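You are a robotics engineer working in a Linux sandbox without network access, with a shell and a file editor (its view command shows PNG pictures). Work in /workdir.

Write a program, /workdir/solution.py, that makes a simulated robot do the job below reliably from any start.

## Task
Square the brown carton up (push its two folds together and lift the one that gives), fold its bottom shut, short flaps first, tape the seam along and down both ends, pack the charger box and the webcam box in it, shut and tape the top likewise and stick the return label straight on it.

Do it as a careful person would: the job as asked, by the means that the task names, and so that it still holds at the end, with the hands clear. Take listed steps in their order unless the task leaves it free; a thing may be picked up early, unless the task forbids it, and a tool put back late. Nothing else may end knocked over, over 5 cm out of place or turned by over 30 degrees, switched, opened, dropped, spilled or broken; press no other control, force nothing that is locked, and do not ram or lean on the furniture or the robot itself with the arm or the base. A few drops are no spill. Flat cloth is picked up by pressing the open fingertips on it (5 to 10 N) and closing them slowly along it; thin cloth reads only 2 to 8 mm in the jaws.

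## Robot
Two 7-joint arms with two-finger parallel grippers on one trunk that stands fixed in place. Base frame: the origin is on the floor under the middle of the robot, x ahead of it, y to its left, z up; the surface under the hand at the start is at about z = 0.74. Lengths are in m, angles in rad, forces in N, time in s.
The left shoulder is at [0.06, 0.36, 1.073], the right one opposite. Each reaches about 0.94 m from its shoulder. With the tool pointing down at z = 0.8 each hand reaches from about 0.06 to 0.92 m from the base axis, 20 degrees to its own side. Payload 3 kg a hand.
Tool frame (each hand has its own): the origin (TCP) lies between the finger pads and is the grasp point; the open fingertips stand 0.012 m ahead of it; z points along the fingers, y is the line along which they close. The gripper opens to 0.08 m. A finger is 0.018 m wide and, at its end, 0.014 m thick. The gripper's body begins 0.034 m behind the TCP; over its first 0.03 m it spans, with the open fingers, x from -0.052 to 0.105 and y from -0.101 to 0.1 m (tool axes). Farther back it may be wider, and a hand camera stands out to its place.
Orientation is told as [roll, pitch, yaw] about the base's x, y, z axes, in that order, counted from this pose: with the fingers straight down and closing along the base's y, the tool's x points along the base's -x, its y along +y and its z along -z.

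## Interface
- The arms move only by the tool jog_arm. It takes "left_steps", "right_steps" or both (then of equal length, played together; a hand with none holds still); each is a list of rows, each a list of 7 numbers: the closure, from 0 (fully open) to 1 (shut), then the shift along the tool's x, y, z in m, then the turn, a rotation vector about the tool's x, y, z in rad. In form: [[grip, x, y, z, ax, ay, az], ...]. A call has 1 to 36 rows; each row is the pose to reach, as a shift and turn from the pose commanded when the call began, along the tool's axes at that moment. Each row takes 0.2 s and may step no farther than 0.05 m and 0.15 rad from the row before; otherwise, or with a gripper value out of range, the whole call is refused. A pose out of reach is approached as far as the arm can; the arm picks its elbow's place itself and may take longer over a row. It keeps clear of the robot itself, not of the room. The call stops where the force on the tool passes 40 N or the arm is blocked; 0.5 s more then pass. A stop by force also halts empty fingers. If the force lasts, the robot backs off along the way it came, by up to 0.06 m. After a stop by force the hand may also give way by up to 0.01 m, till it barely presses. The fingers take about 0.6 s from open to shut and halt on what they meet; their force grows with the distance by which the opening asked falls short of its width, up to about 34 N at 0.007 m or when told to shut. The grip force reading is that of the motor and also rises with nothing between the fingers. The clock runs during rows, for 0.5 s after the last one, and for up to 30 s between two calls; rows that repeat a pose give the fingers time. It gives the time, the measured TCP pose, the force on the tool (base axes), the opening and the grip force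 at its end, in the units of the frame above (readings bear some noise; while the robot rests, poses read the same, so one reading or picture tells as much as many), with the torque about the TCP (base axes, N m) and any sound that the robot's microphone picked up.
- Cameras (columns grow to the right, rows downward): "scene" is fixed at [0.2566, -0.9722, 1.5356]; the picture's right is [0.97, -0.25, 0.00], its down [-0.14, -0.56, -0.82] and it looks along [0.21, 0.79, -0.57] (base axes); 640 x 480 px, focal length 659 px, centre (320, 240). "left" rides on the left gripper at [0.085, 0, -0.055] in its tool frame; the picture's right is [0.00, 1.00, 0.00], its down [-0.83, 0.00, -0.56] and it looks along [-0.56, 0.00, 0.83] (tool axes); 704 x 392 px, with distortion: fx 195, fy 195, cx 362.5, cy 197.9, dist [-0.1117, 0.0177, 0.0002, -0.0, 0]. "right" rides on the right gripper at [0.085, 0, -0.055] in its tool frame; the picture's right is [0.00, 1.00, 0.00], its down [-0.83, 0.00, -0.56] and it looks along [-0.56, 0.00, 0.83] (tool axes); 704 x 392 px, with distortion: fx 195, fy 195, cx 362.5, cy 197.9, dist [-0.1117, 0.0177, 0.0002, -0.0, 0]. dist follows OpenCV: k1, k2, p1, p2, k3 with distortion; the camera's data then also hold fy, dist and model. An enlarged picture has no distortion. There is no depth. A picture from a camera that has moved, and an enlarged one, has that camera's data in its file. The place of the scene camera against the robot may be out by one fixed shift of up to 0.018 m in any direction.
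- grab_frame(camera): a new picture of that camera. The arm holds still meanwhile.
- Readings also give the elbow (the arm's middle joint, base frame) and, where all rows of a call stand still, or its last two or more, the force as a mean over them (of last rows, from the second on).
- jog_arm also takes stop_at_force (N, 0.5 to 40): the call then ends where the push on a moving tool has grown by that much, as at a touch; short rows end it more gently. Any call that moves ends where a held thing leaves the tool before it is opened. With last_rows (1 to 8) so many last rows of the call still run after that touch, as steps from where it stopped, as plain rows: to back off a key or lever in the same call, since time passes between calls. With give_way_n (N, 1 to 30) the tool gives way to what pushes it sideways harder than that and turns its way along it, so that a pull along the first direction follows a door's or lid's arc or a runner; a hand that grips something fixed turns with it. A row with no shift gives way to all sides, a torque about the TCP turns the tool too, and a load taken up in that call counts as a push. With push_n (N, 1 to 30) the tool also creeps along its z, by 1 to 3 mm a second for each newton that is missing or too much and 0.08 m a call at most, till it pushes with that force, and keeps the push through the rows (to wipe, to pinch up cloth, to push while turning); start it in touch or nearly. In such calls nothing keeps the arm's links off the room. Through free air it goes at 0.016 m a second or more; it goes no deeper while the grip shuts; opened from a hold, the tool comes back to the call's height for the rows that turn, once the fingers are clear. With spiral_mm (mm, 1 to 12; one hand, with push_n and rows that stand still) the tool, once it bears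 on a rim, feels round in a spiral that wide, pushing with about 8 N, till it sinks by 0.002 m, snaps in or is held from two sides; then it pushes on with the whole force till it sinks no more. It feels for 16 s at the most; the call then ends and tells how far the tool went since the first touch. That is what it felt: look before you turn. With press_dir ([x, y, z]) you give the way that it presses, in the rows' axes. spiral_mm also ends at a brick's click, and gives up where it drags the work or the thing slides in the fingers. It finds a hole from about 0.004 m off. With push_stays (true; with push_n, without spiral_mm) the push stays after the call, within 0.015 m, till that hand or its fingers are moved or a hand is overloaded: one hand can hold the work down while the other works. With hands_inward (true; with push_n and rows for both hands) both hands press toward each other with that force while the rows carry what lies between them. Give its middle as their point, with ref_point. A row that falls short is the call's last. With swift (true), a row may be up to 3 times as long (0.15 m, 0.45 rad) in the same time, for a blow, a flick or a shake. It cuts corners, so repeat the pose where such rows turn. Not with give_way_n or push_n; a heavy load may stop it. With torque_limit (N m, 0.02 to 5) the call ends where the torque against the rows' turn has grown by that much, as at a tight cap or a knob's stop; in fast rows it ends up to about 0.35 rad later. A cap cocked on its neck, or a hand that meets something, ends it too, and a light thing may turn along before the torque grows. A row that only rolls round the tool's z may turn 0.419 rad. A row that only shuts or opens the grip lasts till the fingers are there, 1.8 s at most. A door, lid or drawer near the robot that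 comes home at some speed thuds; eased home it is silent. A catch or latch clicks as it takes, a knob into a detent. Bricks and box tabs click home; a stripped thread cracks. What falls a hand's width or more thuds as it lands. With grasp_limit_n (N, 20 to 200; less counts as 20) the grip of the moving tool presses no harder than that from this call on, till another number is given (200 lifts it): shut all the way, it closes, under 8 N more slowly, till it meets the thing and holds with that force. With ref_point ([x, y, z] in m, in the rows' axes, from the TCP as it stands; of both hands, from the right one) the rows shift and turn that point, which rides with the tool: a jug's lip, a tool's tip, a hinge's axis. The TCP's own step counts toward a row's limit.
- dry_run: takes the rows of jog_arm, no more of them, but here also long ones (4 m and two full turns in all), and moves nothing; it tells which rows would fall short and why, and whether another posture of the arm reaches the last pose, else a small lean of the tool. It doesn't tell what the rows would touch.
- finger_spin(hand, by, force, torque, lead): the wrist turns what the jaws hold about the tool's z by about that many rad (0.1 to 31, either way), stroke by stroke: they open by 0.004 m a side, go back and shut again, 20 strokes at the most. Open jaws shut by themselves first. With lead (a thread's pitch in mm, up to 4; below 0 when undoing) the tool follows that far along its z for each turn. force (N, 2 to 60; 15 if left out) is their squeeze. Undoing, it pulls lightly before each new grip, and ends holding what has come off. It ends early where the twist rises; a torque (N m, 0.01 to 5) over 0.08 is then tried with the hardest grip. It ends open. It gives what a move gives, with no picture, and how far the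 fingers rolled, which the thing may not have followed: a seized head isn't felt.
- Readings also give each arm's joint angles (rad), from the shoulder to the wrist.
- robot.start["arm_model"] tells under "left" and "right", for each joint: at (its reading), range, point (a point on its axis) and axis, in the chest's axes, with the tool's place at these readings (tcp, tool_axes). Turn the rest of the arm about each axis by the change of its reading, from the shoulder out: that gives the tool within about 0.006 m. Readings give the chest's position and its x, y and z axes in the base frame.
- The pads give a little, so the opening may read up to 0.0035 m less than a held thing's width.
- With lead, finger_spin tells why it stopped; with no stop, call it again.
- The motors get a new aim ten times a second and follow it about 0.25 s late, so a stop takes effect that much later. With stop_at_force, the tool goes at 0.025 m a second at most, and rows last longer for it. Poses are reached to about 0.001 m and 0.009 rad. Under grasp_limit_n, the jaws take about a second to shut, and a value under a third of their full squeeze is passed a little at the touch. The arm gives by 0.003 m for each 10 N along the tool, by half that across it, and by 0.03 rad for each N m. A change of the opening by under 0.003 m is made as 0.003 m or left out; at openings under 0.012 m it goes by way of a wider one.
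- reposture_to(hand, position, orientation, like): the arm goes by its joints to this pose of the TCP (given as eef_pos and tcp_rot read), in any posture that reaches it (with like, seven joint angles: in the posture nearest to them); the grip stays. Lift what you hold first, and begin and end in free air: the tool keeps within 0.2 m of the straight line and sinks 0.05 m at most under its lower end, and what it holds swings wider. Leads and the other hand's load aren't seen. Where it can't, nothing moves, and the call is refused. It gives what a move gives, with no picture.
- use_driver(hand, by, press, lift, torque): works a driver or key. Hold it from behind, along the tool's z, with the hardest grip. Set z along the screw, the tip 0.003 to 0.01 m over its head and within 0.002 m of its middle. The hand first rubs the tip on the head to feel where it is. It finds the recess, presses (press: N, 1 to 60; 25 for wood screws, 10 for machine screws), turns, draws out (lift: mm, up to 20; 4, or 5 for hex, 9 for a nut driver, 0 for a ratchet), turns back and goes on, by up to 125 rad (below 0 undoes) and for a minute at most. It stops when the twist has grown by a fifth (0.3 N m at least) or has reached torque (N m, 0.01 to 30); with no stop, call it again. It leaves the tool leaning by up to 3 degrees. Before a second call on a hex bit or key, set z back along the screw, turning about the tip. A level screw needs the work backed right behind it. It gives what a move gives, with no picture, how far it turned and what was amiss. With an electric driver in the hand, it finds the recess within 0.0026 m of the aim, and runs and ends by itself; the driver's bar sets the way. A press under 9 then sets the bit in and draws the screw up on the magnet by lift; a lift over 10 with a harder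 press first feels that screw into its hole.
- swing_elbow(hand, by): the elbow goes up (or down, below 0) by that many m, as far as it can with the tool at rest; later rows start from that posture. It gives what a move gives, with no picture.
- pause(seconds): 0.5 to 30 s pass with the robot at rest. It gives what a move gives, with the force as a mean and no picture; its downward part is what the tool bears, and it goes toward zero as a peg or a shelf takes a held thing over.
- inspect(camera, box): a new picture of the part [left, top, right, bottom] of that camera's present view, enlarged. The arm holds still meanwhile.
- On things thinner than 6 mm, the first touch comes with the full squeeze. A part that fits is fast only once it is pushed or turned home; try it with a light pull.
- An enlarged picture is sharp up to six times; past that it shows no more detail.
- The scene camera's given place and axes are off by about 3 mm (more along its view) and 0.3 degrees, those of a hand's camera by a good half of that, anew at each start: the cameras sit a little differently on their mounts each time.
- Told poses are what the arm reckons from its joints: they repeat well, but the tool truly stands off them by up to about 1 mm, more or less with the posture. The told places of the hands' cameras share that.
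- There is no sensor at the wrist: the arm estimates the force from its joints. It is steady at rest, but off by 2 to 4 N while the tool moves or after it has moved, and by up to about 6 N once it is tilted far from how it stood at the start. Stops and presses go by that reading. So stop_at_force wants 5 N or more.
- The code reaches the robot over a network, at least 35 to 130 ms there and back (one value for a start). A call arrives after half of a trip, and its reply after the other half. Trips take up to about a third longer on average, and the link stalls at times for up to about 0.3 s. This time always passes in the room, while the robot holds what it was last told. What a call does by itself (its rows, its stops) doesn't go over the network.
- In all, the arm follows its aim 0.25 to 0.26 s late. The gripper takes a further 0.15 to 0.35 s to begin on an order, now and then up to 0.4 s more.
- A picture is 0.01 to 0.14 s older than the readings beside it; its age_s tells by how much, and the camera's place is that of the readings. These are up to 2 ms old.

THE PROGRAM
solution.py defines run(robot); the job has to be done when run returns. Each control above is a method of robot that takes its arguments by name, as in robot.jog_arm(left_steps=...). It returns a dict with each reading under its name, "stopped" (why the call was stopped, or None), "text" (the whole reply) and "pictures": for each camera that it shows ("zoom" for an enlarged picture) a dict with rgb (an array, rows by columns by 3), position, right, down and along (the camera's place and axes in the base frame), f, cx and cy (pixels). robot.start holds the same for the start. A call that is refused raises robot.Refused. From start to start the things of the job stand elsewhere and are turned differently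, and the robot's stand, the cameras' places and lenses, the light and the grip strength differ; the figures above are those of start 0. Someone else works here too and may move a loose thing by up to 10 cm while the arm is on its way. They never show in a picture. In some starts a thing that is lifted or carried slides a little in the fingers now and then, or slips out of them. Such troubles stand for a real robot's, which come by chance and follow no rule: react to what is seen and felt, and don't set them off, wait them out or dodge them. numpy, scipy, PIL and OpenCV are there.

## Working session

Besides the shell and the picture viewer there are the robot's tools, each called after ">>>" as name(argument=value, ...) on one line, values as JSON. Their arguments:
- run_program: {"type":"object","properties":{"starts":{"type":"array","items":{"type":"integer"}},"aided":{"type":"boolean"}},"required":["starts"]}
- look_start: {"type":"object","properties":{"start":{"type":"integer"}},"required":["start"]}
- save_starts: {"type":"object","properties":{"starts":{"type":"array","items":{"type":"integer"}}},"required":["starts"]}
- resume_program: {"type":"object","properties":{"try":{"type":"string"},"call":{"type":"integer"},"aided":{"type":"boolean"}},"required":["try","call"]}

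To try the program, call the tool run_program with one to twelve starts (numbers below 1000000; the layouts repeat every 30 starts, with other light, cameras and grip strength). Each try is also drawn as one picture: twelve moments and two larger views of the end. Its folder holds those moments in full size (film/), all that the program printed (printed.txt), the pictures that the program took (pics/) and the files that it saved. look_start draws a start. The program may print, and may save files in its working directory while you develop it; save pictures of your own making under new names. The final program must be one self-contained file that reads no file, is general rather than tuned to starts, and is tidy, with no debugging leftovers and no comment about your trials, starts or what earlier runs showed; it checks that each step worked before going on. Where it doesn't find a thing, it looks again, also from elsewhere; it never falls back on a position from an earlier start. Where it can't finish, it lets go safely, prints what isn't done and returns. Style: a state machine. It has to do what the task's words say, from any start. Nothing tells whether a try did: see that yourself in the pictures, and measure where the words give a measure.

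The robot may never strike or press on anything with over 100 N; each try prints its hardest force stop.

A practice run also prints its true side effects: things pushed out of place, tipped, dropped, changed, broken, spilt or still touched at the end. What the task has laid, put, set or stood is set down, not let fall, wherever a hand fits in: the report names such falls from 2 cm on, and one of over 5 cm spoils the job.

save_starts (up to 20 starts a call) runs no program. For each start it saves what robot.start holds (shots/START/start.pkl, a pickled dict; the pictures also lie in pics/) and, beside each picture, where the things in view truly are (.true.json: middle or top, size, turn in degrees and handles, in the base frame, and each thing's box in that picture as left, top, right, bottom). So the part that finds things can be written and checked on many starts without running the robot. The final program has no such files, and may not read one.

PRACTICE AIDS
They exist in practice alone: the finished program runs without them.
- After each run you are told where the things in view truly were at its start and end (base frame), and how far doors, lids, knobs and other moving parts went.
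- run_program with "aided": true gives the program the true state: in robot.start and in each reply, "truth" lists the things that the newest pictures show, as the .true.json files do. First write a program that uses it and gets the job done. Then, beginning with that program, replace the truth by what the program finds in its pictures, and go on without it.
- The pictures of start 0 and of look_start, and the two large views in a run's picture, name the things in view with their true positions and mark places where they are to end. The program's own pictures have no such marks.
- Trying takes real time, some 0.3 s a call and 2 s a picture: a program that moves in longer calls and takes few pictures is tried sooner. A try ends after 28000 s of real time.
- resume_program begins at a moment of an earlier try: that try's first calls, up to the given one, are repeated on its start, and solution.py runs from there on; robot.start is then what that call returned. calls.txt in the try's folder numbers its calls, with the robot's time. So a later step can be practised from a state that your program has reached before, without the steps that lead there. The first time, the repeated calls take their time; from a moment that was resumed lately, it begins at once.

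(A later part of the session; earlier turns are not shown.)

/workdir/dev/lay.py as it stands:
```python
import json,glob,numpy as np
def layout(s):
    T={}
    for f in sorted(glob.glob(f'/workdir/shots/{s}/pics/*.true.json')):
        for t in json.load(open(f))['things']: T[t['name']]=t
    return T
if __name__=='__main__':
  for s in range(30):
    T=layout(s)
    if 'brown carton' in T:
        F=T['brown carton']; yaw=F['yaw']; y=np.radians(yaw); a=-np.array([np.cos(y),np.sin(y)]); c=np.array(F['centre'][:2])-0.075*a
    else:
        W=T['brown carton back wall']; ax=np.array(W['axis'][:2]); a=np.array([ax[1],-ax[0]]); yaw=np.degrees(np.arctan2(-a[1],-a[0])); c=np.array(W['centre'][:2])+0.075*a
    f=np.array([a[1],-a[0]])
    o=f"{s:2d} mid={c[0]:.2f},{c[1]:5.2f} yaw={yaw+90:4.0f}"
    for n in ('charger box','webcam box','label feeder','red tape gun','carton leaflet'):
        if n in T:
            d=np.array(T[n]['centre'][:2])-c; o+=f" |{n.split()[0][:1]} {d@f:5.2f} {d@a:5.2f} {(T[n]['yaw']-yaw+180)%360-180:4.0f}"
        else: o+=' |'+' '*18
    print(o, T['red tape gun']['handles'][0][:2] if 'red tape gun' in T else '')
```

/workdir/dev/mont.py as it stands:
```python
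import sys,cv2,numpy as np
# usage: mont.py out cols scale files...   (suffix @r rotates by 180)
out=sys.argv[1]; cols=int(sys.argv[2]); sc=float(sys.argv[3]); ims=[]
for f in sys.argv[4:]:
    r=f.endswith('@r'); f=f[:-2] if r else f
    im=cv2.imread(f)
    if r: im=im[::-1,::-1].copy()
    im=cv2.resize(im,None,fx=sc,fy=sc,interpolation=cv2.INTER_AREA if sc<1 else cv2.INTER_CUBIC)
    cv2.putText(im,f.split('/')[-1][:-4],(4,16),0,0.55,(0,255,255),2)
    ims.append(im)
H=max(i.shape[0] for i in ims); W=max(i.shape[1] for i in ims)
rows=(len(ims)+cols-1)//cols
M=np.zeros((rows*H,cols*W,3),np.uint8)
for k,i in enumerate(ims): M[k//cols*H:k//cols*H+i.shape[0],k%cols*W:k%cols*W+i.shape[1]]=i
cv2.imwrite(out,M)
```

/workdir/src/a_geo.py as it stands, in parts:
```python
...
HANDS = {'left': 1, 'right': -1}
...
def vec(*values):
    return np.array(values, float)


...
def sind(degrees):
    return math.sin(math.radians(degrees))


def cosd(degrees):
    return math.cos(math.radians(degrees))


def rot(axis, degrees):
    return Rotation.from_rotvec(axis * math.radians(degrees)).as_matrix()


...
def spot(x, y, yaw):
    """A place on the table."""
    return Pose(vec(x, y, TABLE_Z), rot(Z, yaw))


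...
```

>>> run_program(starts=[1,6,12,23], aided=true)

```text
start 1: the program ran to its end; ended at 3 s after 3 calls; force stops 0; side effects: none; picture: runs/038_start1/film.png
truly, at the start (base frame, m): brown carton middle [0.513, -0.146, 0.742], turned -92.0 degrees; charger box middle [0.387, 0.052, 0.758], turned -104.0 degrees; brown carton inside top [0.468, -0.144, 0.818], turned -92.0 degrees; webcam box middle [0.574, 0.069, 0.76], turned 10.0 degrees; return label middle [0.7, 0.082, 0.815], turned -101.0 degrees; brown carton back wall middle [0.506, -0.295, 0.751], turned to 178.0 degrees (shut 90.0, open 0.0); brown carton back top flap middle [0.595, -0.299, 0.751], turned to 0.0 degrees (shut 90.0, open 0.0); brown carton right wall middle [0.505, -0.331, 0.744], turned to 2.0 degrees (shut 90.0, open 0.0); carton leaflet middle [0.746, -0.245, 0.882], turned -90.0 degrees; brown carton back bottom flap middle [0.418, -0.292, 0.751], turned to 0.0 degrees (shut 90.0, open 0.0); brown carton right top flap middle [0.59, -0.334, 0.744], turned to -0.0 degrees (shut 90.0, open 0.0); brown carton right bottom flap middle [0.42, -0.327, 0.744], turned to -0.0 degrees (shut 90.0, open 0.0); brown carton left wall middle [0.514, -0.111, 0.748], turned to 2.0 degrees (shut 90.0, open 0.0); brown carton front top flap middle [0.602, -0.15, 0.742], turned to 0.0 degrees (shut 90.0, open 0.0); brown carton front bottom flap middle [0.424, -0.142, 0.742], turned to 0.0 degrees (shut 90.0, open 0.0); brown carton left top flap middle [0.599, -0.114, 0.748], turned to 0.0 degrees (shut 90.0, open 0.0)
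truly, at the end (base frame, m): charger box middle [0.387, 0.052, 0.758], turned -104.0 degrees; brown carton inside top [0.468, -0.144, 0.818], turned -92.0 degrees; webcam box middle [0.574, 0.069, 0.76], turned 10.0 degrees; return label middle [0.7, 0.082, 0.815], turned -101.0 degrees
truly, parts that move: brown carton back wall turns from 90 (shut) to 0 (open) degrees: 178 at the start, 178 to 178 on the way, 178 at the end; brown carton back top flap turns from 90 (shut) to 0 (open) degrees: 0 at the start, 0 to 0 on the way, 0 at the end; brown carton right wall turns from 90 (shut) to 0 (open) degrees: 2 at the start, 2 to 2 on the way, 2 at the end; brown carton back bottom flap turns from 90 (shut) to 0 (open) degrees: 0 at the start, 0 to 0 on the way, 0 at the end; brown carton right top flap turns from 90 (shut) to 0 (open) degrees: -0 at the start, -0 to -0 on the way, -0 at the end; brown carton right bottom flap turns from 90 (shut) to 0 (open) degrees: -0 at the start, -0 to -0 on the way, -0 at the end; brown carton left wall turns from 90 (shut) to 0 (open) degrees: 2 at the start, 2 to 2 on the way, 2 at the end; brown carton front top flap turns from 90 (shut) to 0 (open) degrees: 0 at the start, 0 to 0 on the way, 0 at the end

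start 6: the program ran to its end; ended at 3 s after 3 calls; force stops 0; side effects: none; picture: runs/038_start6/film.png
truly, at the start (base frame, m): brown carton middle [0.538, -0.118, 0.742], turned -93.0 degrees; charger box middle [0.36, 0.057, 0.758], turned 71.0 degrees; brown carton inside top [0.493, -0.116, 0.818], turned -93.0 degrees; webcam box middle [0.482, 0.083, 0.76], turned 21.0 degrees; return label middle [0.626, 0.073, 0.815], turned -85.0 degrees; carton leaflet middle [0.757, -0.227, 0.882], turned -89.0 degrees; label feeder middle [0.652, 0.075, 0.777], turned -85.0 degrees; brown carton back wall middle [0.531, -0.268, 0.751], turned to 178.0 degrees (shut 90.0, open 0.0); brown carton back top flap middle [0.62, -0.272, 0.751], turned to 0.0 degrees (shut 90.0, open 0.0); brown carton right wall middle [0.529, -0.303, 0.744], turned to 2.0 degrees (shut 90.0, open 0.0); brown carton right top flap middle [0.614, -0.307, 0.744], turned to -0.0 degrees (shut 90.0, open 0.0); brown carton back bottom flap middle [0.442, -0.264, 0.751], turned to 0.0 degrees (shut 90.0, open 0.0); brown carton right bottom flap middle [0.444, -0.299, 0.744], turned to -0.0 degrees (shut 90.0, open 0.0); brown carton front top flap middle [0.626, -0.122, 0.742], turned to 0.0 degrees (shut 90.0, open 0.0); brown carton left wall middle [0.539, -0.083, 0.748], turned to 2.0 degrees (shut 90.0, open 0.0); brown carton left top flap middle [0.624, -0.087, 0.748], turned to 0.0 degrees (shut 90.0, open 0.0)
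truly, at the end (base frame, m): charger box middle [0.36, 0.057, 0.758], turned 71.0 degrees; brown carton inside top [0.493, -0.116, 0.818], turned -93.0 degrees; webcam box middle [0.482, 0.083, 0.76], turned 21.0 degrees; return label middle [0.626, 0.073, 0.815], turned -85.0 degrees
truly, parts that move: brown carton back wall turns from 90 (shut) to 0 (open) degrees: 178 at the start, 178 to 178 on the way, 178 at the end; brown carton back top flap turns from 90 (shut) to 0 (open) degrees: 0 at the start, 0 to 0 on the way, 0 at the end; brown carton right wall turns from 90 (shut) to 0 (open) degrees: 2 at the start, 2 to 2 on the way, 2 at the end; brown carton right top flap turns from 90 (shut) to 0 (open) degrees: -0 at the start, -0 to -0 on the way, -0 at the end; brown carton back bottom flap turns from 90 (shut) to 0 (open) degrees: 0 at the start, 0 to 0 on the way, 0 at the end; brown carton right bottom flap turns from 90 (shut) to 0 (open) degrees: -0 at the start, -0 to -0 on the way, -0 at the end; brown carton front top flap turns from 90 (shut) to 0 (open) degrees: 0 at the start, 0 to 0 on the way, 0 at the end; brown carton left wall turns from 90 (shut) to 0 (open) degrees: 2 at the start, 2 to 2 on the way, 2 at the end

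start 12: the program ran to its end; ended at 3 s after 3 calls; force stops 0; side effects: none; picture: runs/038_start12/film.png
truly, at the start (base frame, m): brown carton middle [0.508, -0.163, 0.742], turned -97.0 degrees; charger box middle [0.385, 0.124, 0.758], turned -172.0 degrees; brown carton inside top [0.464, -0.158, 0.818], turned -97.0 degrees; webcam box middle [0.436, 0.017, 0.76], turned 145.0 degrees; return label middle [0.56, 0.076, 0.815], turned -78.0 degrees; label feeder middle [0.586, 0.081, 0.777], turned -78.0 degrees; brown carton back wall middle [0.489, -0.312, 0.751], turned to 178.0 degrees (shut 90.0, open 0.0); carton leaflet middle [0.759, -0.285, 0.882], turned -90.0 degrees; brown carton back top flap middle [0.577, -0.323, 0.751], turned to 0.0 degrees (shut 90.0, open 0.0); brown carton front top flap middle [0.596, -0.175, 0.742], turned to 0.0 degrees (shut 90.0, open 0.0); brown carton left wall middle [0.513, -0.128, 0.748], turned to 2.0 degrees (shut 90.0, open 0.0); brown carton left top flap middle [0.597, -0.139, 0.748], turned to 0.0 degrees (shut 90.0, open 0.0); brown carton right wall middle [0.485, -0.347, 0.744], turned to 2.0 degrees (shut 90.0, open 0.0); brown carton back bottom flap middle [0.401, -0.301, 0.751], turned to 0.0 degrees (shut 90.0, open 0.0); brown carton front bottom flap middle [0.42, -0.152, 0.742], turned to 0.0 degrees (shut 90.0, open 0.0); brown carton left bottom flap middle [0.428, -0.118, 0.748], turned to 0.0 degrees (shut 90.0, open 0.0)
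truly, at the end (base frame, m): charger box middle [0.385, 0.124, 0.758], turned -172.0 degrees; brown carton inside top [0.464, -0.158, 0.818], turned -97.0 degrees; webcam box middle [0.436, 0.017, 0.76], turned 145.0 degrees; return label middle [0.56, 0.076, 0.815], turned -78.0 degrees
truly, parts that move: brown carton back wall turns from 90 (shut) to 0 (open) degrees: 178 at the start, 178 to 178 on the way, 178 at the end; brown carton back top flap turns from 90 (shut) to 0 (open) degrees: 0 at the start, 0 to 0 on the way, 0 at the end; brown carton front top flap turns from 90 (shut) to 0 (open) degrees: 0 at the start, 0 to 0 on the way, 0 at the end; brown carton left wall turns from 90 (shut) to 0 (open) degrees: 2 at the start, 2 to 2 on the way, 2 at the end; brown carton left top flap turns from 90 (shut) to 0 (open) degrees: 0 at the start, 0 to 0 on the way, 0 at the end; brown carton right wall turns from 90 (shut) to 0 (open) degrees: 2 at the start, 2 to 2 on the way, 2 at the end; brown carton back bottom flap turns from 90 (shut) to 0 (open) degrees: 0 at the start, 0 to 0 on the way, 0 at the end; brown carton front bottom flap turns from 90 (shut) to 0 (open) degrees: 0 at the start, 0 to 0 on the way, 0 at the end

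start 23: the program ran to its end; ended at 3 s after 3 calls; force stops 0; side effects: none; picture: runs/038_start23/film.png
truly, at the start (base frame, m): brown carton middle [0.633, -0.055, 0.742], turned -135.0 degrees; charger box middle [0.73, 0.165, 0.758], turned -140.0 degrees; brown carton inside top [0.601, -0.024, 0.818], turned -135.0 degrees; webcam box middle [0.804, 0.096, 0.76], turned 131.0 degrees; return label middle [0.849, -0.008, 0.815], turned -140.0 degrees; brown carton back top flap middle [0.589, -0.224, 0.751], turned to 0.0 degrees (shut 90.0, open 0.0); brown carton back wall middle [0.526, -0.161, 0.751], turned to 178.0 degrees (shut 90.0, open 0.0); red tape gun middle [0.409, -0.362, 0.769], turned -39.0 degrees; brown carton back bottom flap middle [0.464, -0.098, 0.751], turned to 0.0 degrees (shut 90.0, open 0.0); brown carton left bottom flap middle [0.598, 0.03, 0.748], turned to 0.0 degrees (shut 90.0, open 0.0); brown carton front bottom flap middle [0.57, 0.008, 0.742], turned to 0.0 degrees (shut 90.0, open 0.0); brown carton front top flap middle [0.695, -0.118, 0.742], turned to 0.0 degrees (shut 90.0, open 0.0); carton leaflet middle [0.798, -0.346, 0.882], turned -135.0 degrees; brown carton left top flap middle [0.717, -0.091, 0.748], turned to 0.0 degrees (shut 90.0, open 0.0); brown carton left wall middle [0.658, -0.03, 0.748], turned to 2.0 degrees (shut 90.0, open 0.0)
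truly, at the end (base frame, m): brown carton middle [0.633, -0.055, 0.742], turned -135.0 degrees; charger box middle [0.73, 0.165, 0.758], turned -140.0 degrees; brown carton inside top [0.601, -0.024, 0.818], turned -135.0 degrees; webcam box middle [0.804, 0.096, 0.76], turned 131.0 degrees; return label middle [0.849, -0.008, 0.815], turned -140.0 degrees; red tape gun middle [0.409, -0.362, 0.769], turned -39.0 degrees
truly, parts that move: brown carton back top flap turns from 90 (shut) to 0 (open) degrees: 0 at the start, 0 to 0 on the way, 0 at the end; brown carton back wall turns from 90 (shut) to 0 (open) degrees: 178 at the start, 178 to 178 on the way, 178 at the end; brown carton back bottom flap turns from 90 (shut) to 0 (open) degrees: 0 at the start, 0 to 0 on the way, 0 at the end; brown carton left bottom flap turns from 90 (shut) to 0 (open) degrees: 0 at the start, 0 to 0 on the way, 0 at the end; brown carton front bottom flap turns from 90 (shut) to 0 (open) degrees: 0 at the start, 0 to 0 on the way, 0 at the end; brown carton front top flap turns from 90 (shut) to 0 (open) degrees: 0 at the start, 0 to 0 on the way, 0 at the end; brown carton left top flap turns from 90 (shut) to 0 (open) degrees: 0 at the start, 0 to 0 on the way, 0 at the end; brown carton left wall turns from 90 (shut) to 0 (open) degrees: 2 at the start, 2 to 2 on the way, 2 at the end
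```

```bash
cd /workdir; python - <<'E'
import pickle
for s in (1,6,12,23):
    d=pickle.load(open(f'runs/038_start{s}/survey.pkl','rb'))
    print(s,[t['name'].replace('brown carton','bc') for t in d['truth'] if 'flap' not in t['name']])
print([t for t in d['truth'] if 'gun' in t['name']])
E
python dev/mont.py tmp/m.png 2 1 runs/038_start{1,23}/pics/00[23]_*.png
```

```text
1 ['charger box', 'bc inside', 'webcam box', 'return label']
6 ['charger box', 'bc inside', 'webcam box', 'return label']
12 ['charger box', 'bc inside', 'webcam box', 'return label']
23 ['bc', 'charger box', 'bc inside', 'webcam box', 'return label', 'red tape gun']
[{'name': 'red tape gun', 'centre': [0.409, -0.362, 0.769], 'size': [0.307, 0.125, 0.058], 'yaw': -39.0, 'tilt': 0, 'foot_top_z': [0.74, 0.798], 'handles': [[0.325, -0.317, 0.769]]}]
```

View /workdir/tmp/m.png

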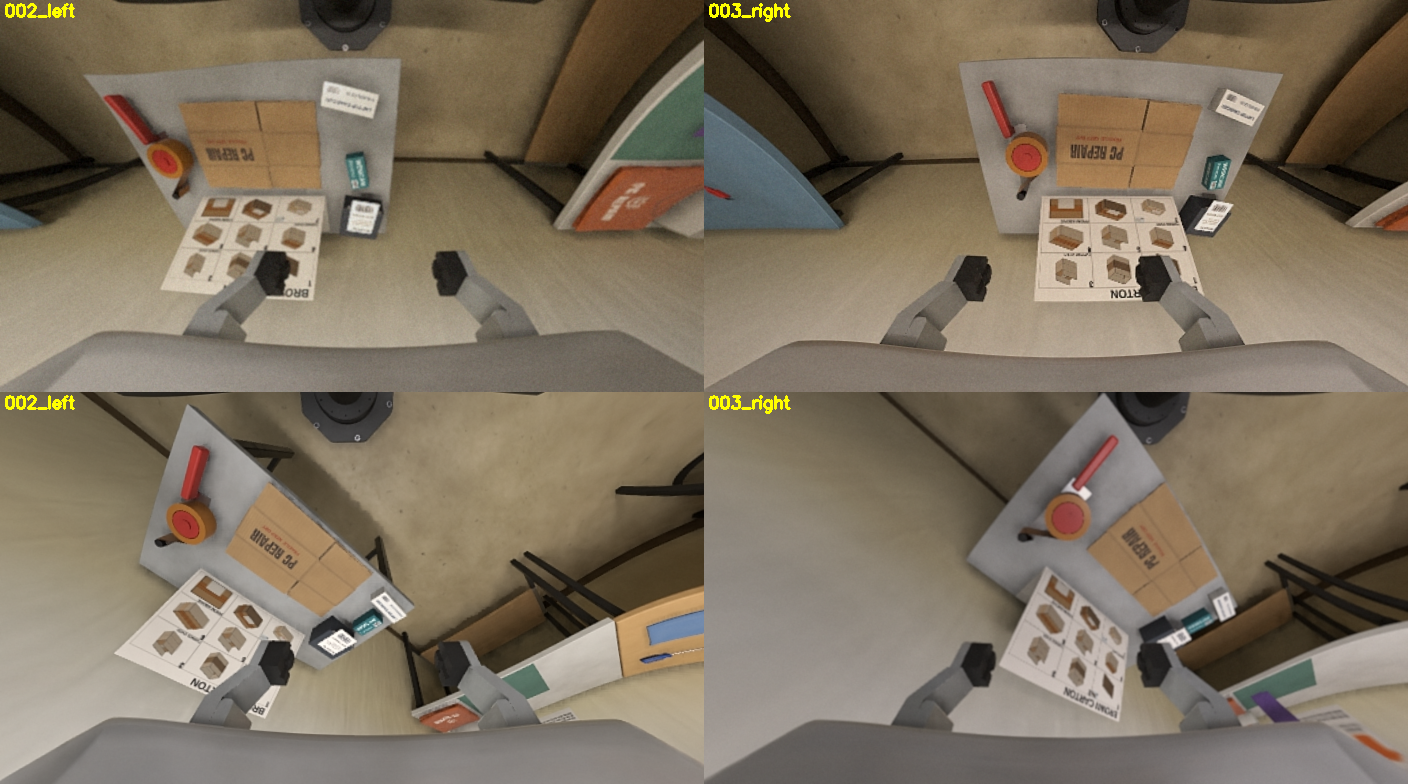

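```bash
cd /workdir; python - <<'E'
import json,glob
for s in (1,16,23):
    for f in sorted(glob.glob(f'shots/{s}/pics/*.true.json')):
        d=json.load(open(f)); print(f,[k for k in d if k!='things'],[(t['name'].replace('brown carton','bc'),'box' in t) for t in d['things'] if 'flap' not in t['name']])
E
grep -h "red tape gun" runs/03*/printed.txt | cut -c1-250 | head -3; ls runs/038_start1/film
```

```text
shots/1/pics/000_left.true.json ['time_s'] [('bc', True), ('charger box', True), ('bc inside', False), ('webcam box', True), ('return label', True), ('bc back wall', True), ('bc right wall', False), ('carton leaflet', True), ('bc left wall', True)]
shots/1/pics/000_right.true.json ['time_s'] [('bc', False), ('charger box', True), ('bc inside', False), ('webcam box', True), ('return label', True), ('bc back wall', True), ('bc right wall', False), ('carton leaflet', True), ('bc left wall', True)]
shots/1/pics/000_scene.true.json ['time_s'] [('bc', False), ('charger box', True), ('bc inside', False), ('webcam box', True), ('return label', True), ('bc back wall', True), ('bc right wall', True), ('carton leaflet', True), ('bc left wall', True)]
shots/16/pics/000_left.true.json ['time_s'] [('bc', True), ('charger box', True), ('bc inside', False), ('webcam box', True), ('return label', True), ('carton leaflet', True), ('bc back wall', True), ('label feeder', True), ('bc left wall', True), ('bc right wall', False)]
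shots/16/pics/000_right.true.json ['time_s'] [('bc', False), ('charger box', True), ('bc inside', False), ('webcam box', True), ('return label', True), ('carton leaflet', True), ('bc back wall', True), ('label feeder', True), ('bc left wall', True), ('bc right wall', False)]
shots/16/pics/000_scene.true.json ['time_s'] [('bc', False), ('charger box', True), ('bc inside', False), ('webcam box', True), ('return label', True), ('carton leaflet', True), ('bc back wall', True), ('label feeder', True), ('bc left wall', True), ('bc right wall', True)]
shots/23/pics/000_left.true.json ['time_s'] [('bc', False), ('charger box', True), ('bc inside', False), ('webcam box', True), ('return label', True), ('bc back wall', True), ('red tape gun', True), ('carton leaflet', True), ('bc left wall', True)]
shots/23/pics/000_right.true.json ['time_s'] [('bc', False), ('charger box', True), ('bc inside', False), ('webcam box', True), ('return label', True), ('bc back wall', True), ('red tape gun', True), ('carton leaflet', True), ('bc left wall', True)]
shots/23/pics/000_scene.true.json ['time_s'] [('bc', True), ('charger box', True), ('bc inside', False), ('webcam box', True), ('return label', True), ('bc back wall', True), ('red tape gun', True), ('carton leaflet', True), ('bc left wall', True)]
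[65] end: [0.516, -0.161, 0.792] y-120.0 t89 btf=90 bw=90 ftf=90 ltf=90 lw=90 rtf=90 rw=90 | FL[-0.1, -1.4, -1.4] FR[-0.6, 1.0, 1.5] ('red tape gun', [0.506, -0.426, 0.769], 3.0, 0)
{'stopped': None, 'text': 'left hand would fall short: row 2 (row 2: the arm is stretched; short by 0.441 m and 0.0 rad; no clear posture reaches the last pose from here)', 'left hand would fall short': 'row 2 (row 2: the arm is stretched; short by 0
00_0s.png
01_0s.png
02_0s.png
03_0s.png
04_0s.png
05_0s.png
06_3s.png
07_3s.png
08_3s.png
09_3s.png
10_3s.png
11_3s.png
```

View /workdir/runs/038_start1/film.png

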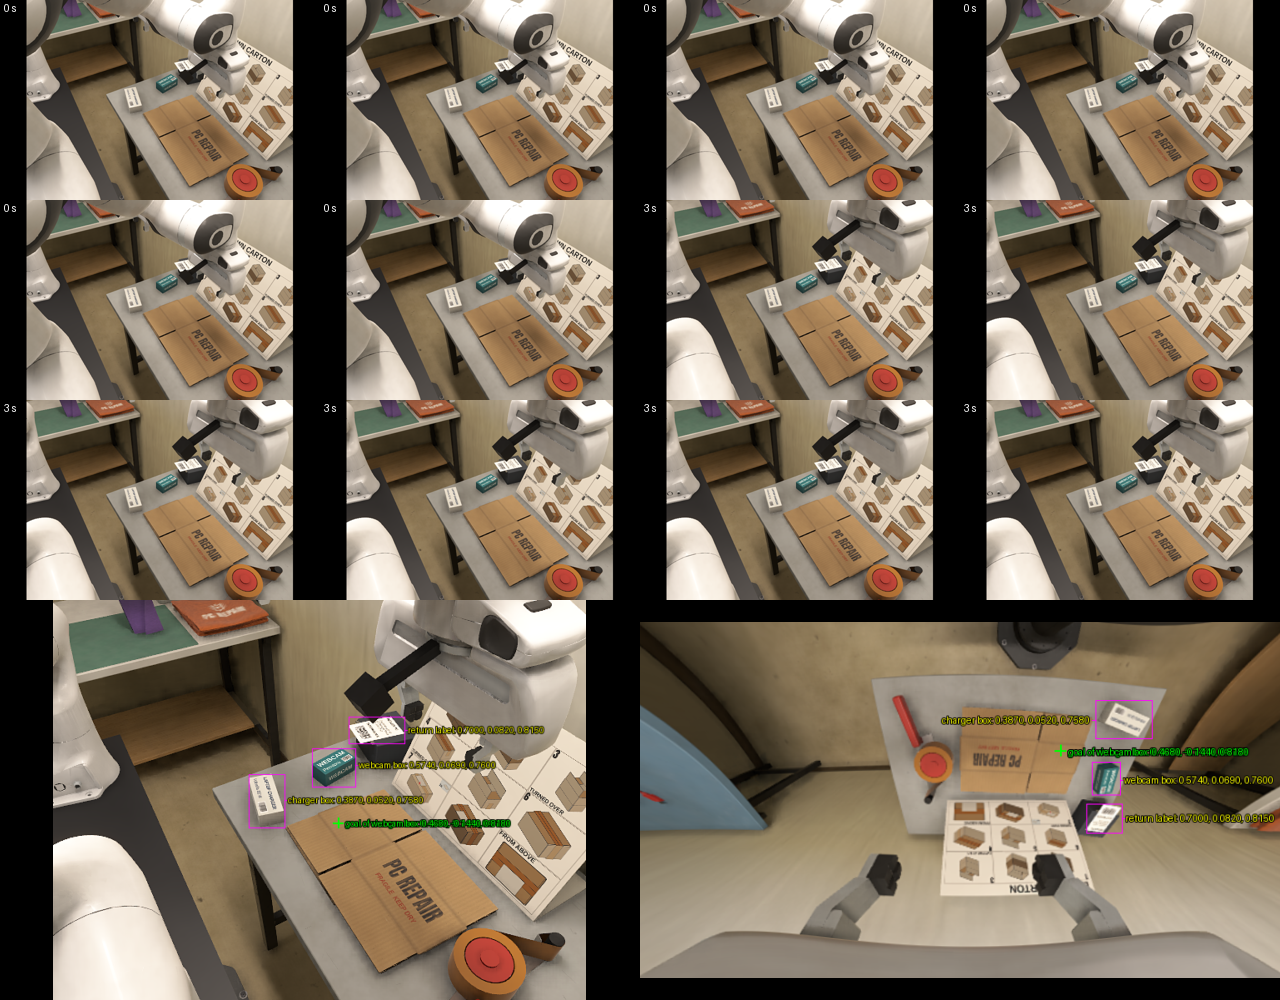

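```bash
cd /workdir; cat tmp/tab.py | head -40; cat > dev/c1.py <<'E'
import pickle,sys
sys.path.insert(0,'/workdir/dev')
from lay import layout
exec(open('/workdir/src/a_geo.py').read())
np.set_printoptions(precision=2,suppress=True,linewidth=170)
def project(pic,P):
    d=np.asarray(P)-pic['position']; z=d@pic['along']; a,b=d@pic['right']/z,d@pic['down']/z
    k=pic.get('dist',[0,0]); r=a*a+b*b; m=1+k[0]*r+k[1]*r*r
    return np.stack([pic['cx']+pic['f']*a*m,pic['cy']+pic['f']*b*m],-1)
def col(pic,P):
    u=project(pic,P).round().astype(int); ok=(u[:,0]>0)&(u[:,0]<703)&(u[:,1]>0)&(u[:,1]<245)
    if ok.sum()<max(3,len(u)*0.3): return None
    return np.median(pic['rgb'][u[ok,1],u[ok,0]].astype(float),0)
def grid(c,yaw,sx,sy,z,n=7):
    g=np.array([(x,y,0) for x in np.linspace(-sx,sx,n) for y in np.linspace(-sy,sy,n)])
    return g@rot(Z,yaw).T+vec(c[0],c[1],z)
R={}
for s in range(30):
    T=layout(s); st=pickle.load(open(f'/workdir/shots/{s}/start.pkl','rb'))
    L=T['carton leaflet']; Ls=spot(*L['centre'][:2],L['yaw']+90)
    for h in HANDS:
        pic=st['pictures'][h]
        pts=np.array([Ls@vec(x,y,0) for x in np.linspace(-0.43,-0.1,12) for y in np.linspace(-0.36,0.36,25)])
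        u=project(pic,pts).round().astype(int); ok=(u[:,0]>0)&(u[:,0]<703)&(u[:,1]>0)&(u[:,1]<245)
        c=pic['rgb'][u[ok,1],u[ok,0]].astype(float)+1; l=np.log(c); sat=l.max(1)-l.min(1)
        g=np.median(c[sat<=np.percentile(sat,35)],0)
        R.setdefault('table abs',[]).append([np.log(g[0]/g[1]),np.log(g[2]/g[1]),g[1]])
        P={}
        if 'brown carton' in T: t=T['brown carton']; P['carton']=grid(t['centre'],t['yaw'],0.08,0.1,0.747)
        for n,z in (('charger box',0.776),('webcam box',0.78),('return label',0.815)):
            t=T[n]; P[n]=grid(t['centre'],t['yaw'],t['size'][0]*0.4,t['size'][1]*0.4,z)
        if 'red tape gun' in T:
            t=T['red tape gun']; G=spot(*t['handles'][0][:2],t['yaw']); P['handle']=grid(t['handles'][0],t['yaw'],0.04,0.004,0.786)
            P['roll']=np.array([G@vec(0.125+0.053*cosd(a),0.017+0.053*sind(a),0.053) for a in range(0,360,20)])
        P['floor']=np.array([Ls@vec(-0.49,y,0) for y in np.linspace(-0.3,0.3,20)]+[Ls@vec(x,y,0) for x in np.linspace(-0.4,-0.2,8) for y in (-0.47,0.47)])
        P['leaflet']=np.array([Ls@vec(-0.078+0.463*d,y,0.886*d) for d in np.linspace(0.01,0.1,6) for y in np.linspace(-0.2,0.2,30)])
        for n,p in P.items():
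            c=col(pic,p)
            if c is not None: l=np.log((c+1)/g); R.setdefault(n,[]).append([l[0]-l[1],l[2]-l[1],l[1]])
for n,v in R.items():
    v=np.array(v); print(f'{n:13s}',len(v),*[np.percentile(v[:,k],[0,10,50,90,100]) for k in range(3)])
E
python dev/c1.py
```

```text
import json,pickle,numpy as np
names=set()
for s in range(30):
    T={}
    for c in ['scene','right','left']:
        d=json.load(open(f'shots/{s}/pics/000_{c}.true.json'))
        for t in d['things']: T[t['name']]=t
    names|=set(T)
    st=pickle.load(open(f'shots/{s}/start.pkl','rb'))
    def f(n):
        if n not in T: return '-'
        t=T[n]; return f"{t['centre'][0]:.3f},{t['centre'][1]:.3f},{t['centre'][2]:.3f} {t.get('yaw',0):4.0f}"
    print(s,'|',f('brown carton'),f('brown carton back wall'),'|',f('charger box'),'|',f('webcam box'),'|',f('return label'),'|',f('carton leaflet'),'|',[f(n) for n in T if 'tape' in n], st['chest position'][2])
print(names)
table abs     60 [-0.13 -0.04 -0.    0.03  0.07] [-0.1  -0.08 -0.04  0.01  0.04] [117.  128.7 146.  163.3 179. ]
carton        54 [0.18 0.19 0.21 0.22 0.23] [-0.35 -0.33 -0.31 -0.3  -0.3 ] [-0.26 -0.2  -0.14 -0.07  0.02]
charger box   32 [-0.06 -0.01  0.    0.01  0.02] [-0.02 -0.01  0.01  0.02  0.06] [0.34 0.35 0.44 0.5  0.55]
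webcam box    52 [-0.58 -0.49 -0.38 -0.25 -0.05] [0.01 0.03 0.04 0.06 0.08] [-0.35 -0.23 -0.11  0.05  0.47]
floor         22 [0.07 0.09 0.11 0.15 0.18] [-0.42 -0.32 -0.24 -0.22 -0.21] [-1.37 -0.72 -0.37 -0.24 -0.1 ]
return label  56 [-0.05 -0.    0.01  0.02  0.04] [-0.03 -0.02 -0.    0.02  0.05] [0.27 0.34 0.42 0.49 0.59]
leaflet       57 [0.02 0.03 0.04 0.04 0.05] [-0.06 -0.05 -0.03 -0.02 -0.02] [-0.11  0.05  0.12  0.2   0.24]
handle        12 [0.9  0.93 1.03 1.06 1.07] [-0.12 -0.1  -0.09 -0.05 -0.04] [-0.97 -0.91 -0.87 -0.74 -0.71]
roll          25 [0.27 0.28 0.35 0.4  0.42] [-0.85 -0.73 -0.6  -0.41 -0.39] [-0.57 -0.4  -0.31 -0.21 -0.09]
```

```bash
cd /workdir; python dev/mont.py tmp/m.png 2 0.9 runs/003_start16/gun_top2z.png runs/003_start16/labelz.png runs/032_start16/*_in.png runs/032_start16/*_out.png runs/034_start16/*label.png runs/034_start16/*near.png 2>&1 | tail -1; ls runs/032_start16 runs/034_start16 | tr '\n' ' '
```

```text
runs/032_start16: 013_z0.08.png 014_in.png 017_out.png 020_s0.png 023_s0.045.png 028_s-0.028.png 032_s_free.png 037_l0.png 039_l1.png 043_l90.png 046_l_free.png 051_hold.png calls.txt film film.png pics printed.txt solution.py  runs/034_start16: 003_far.png 007_near.png 010_label.png 014_labelS.png calls.txt film film.png lab2.png pics printed.txt solution.py 
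```

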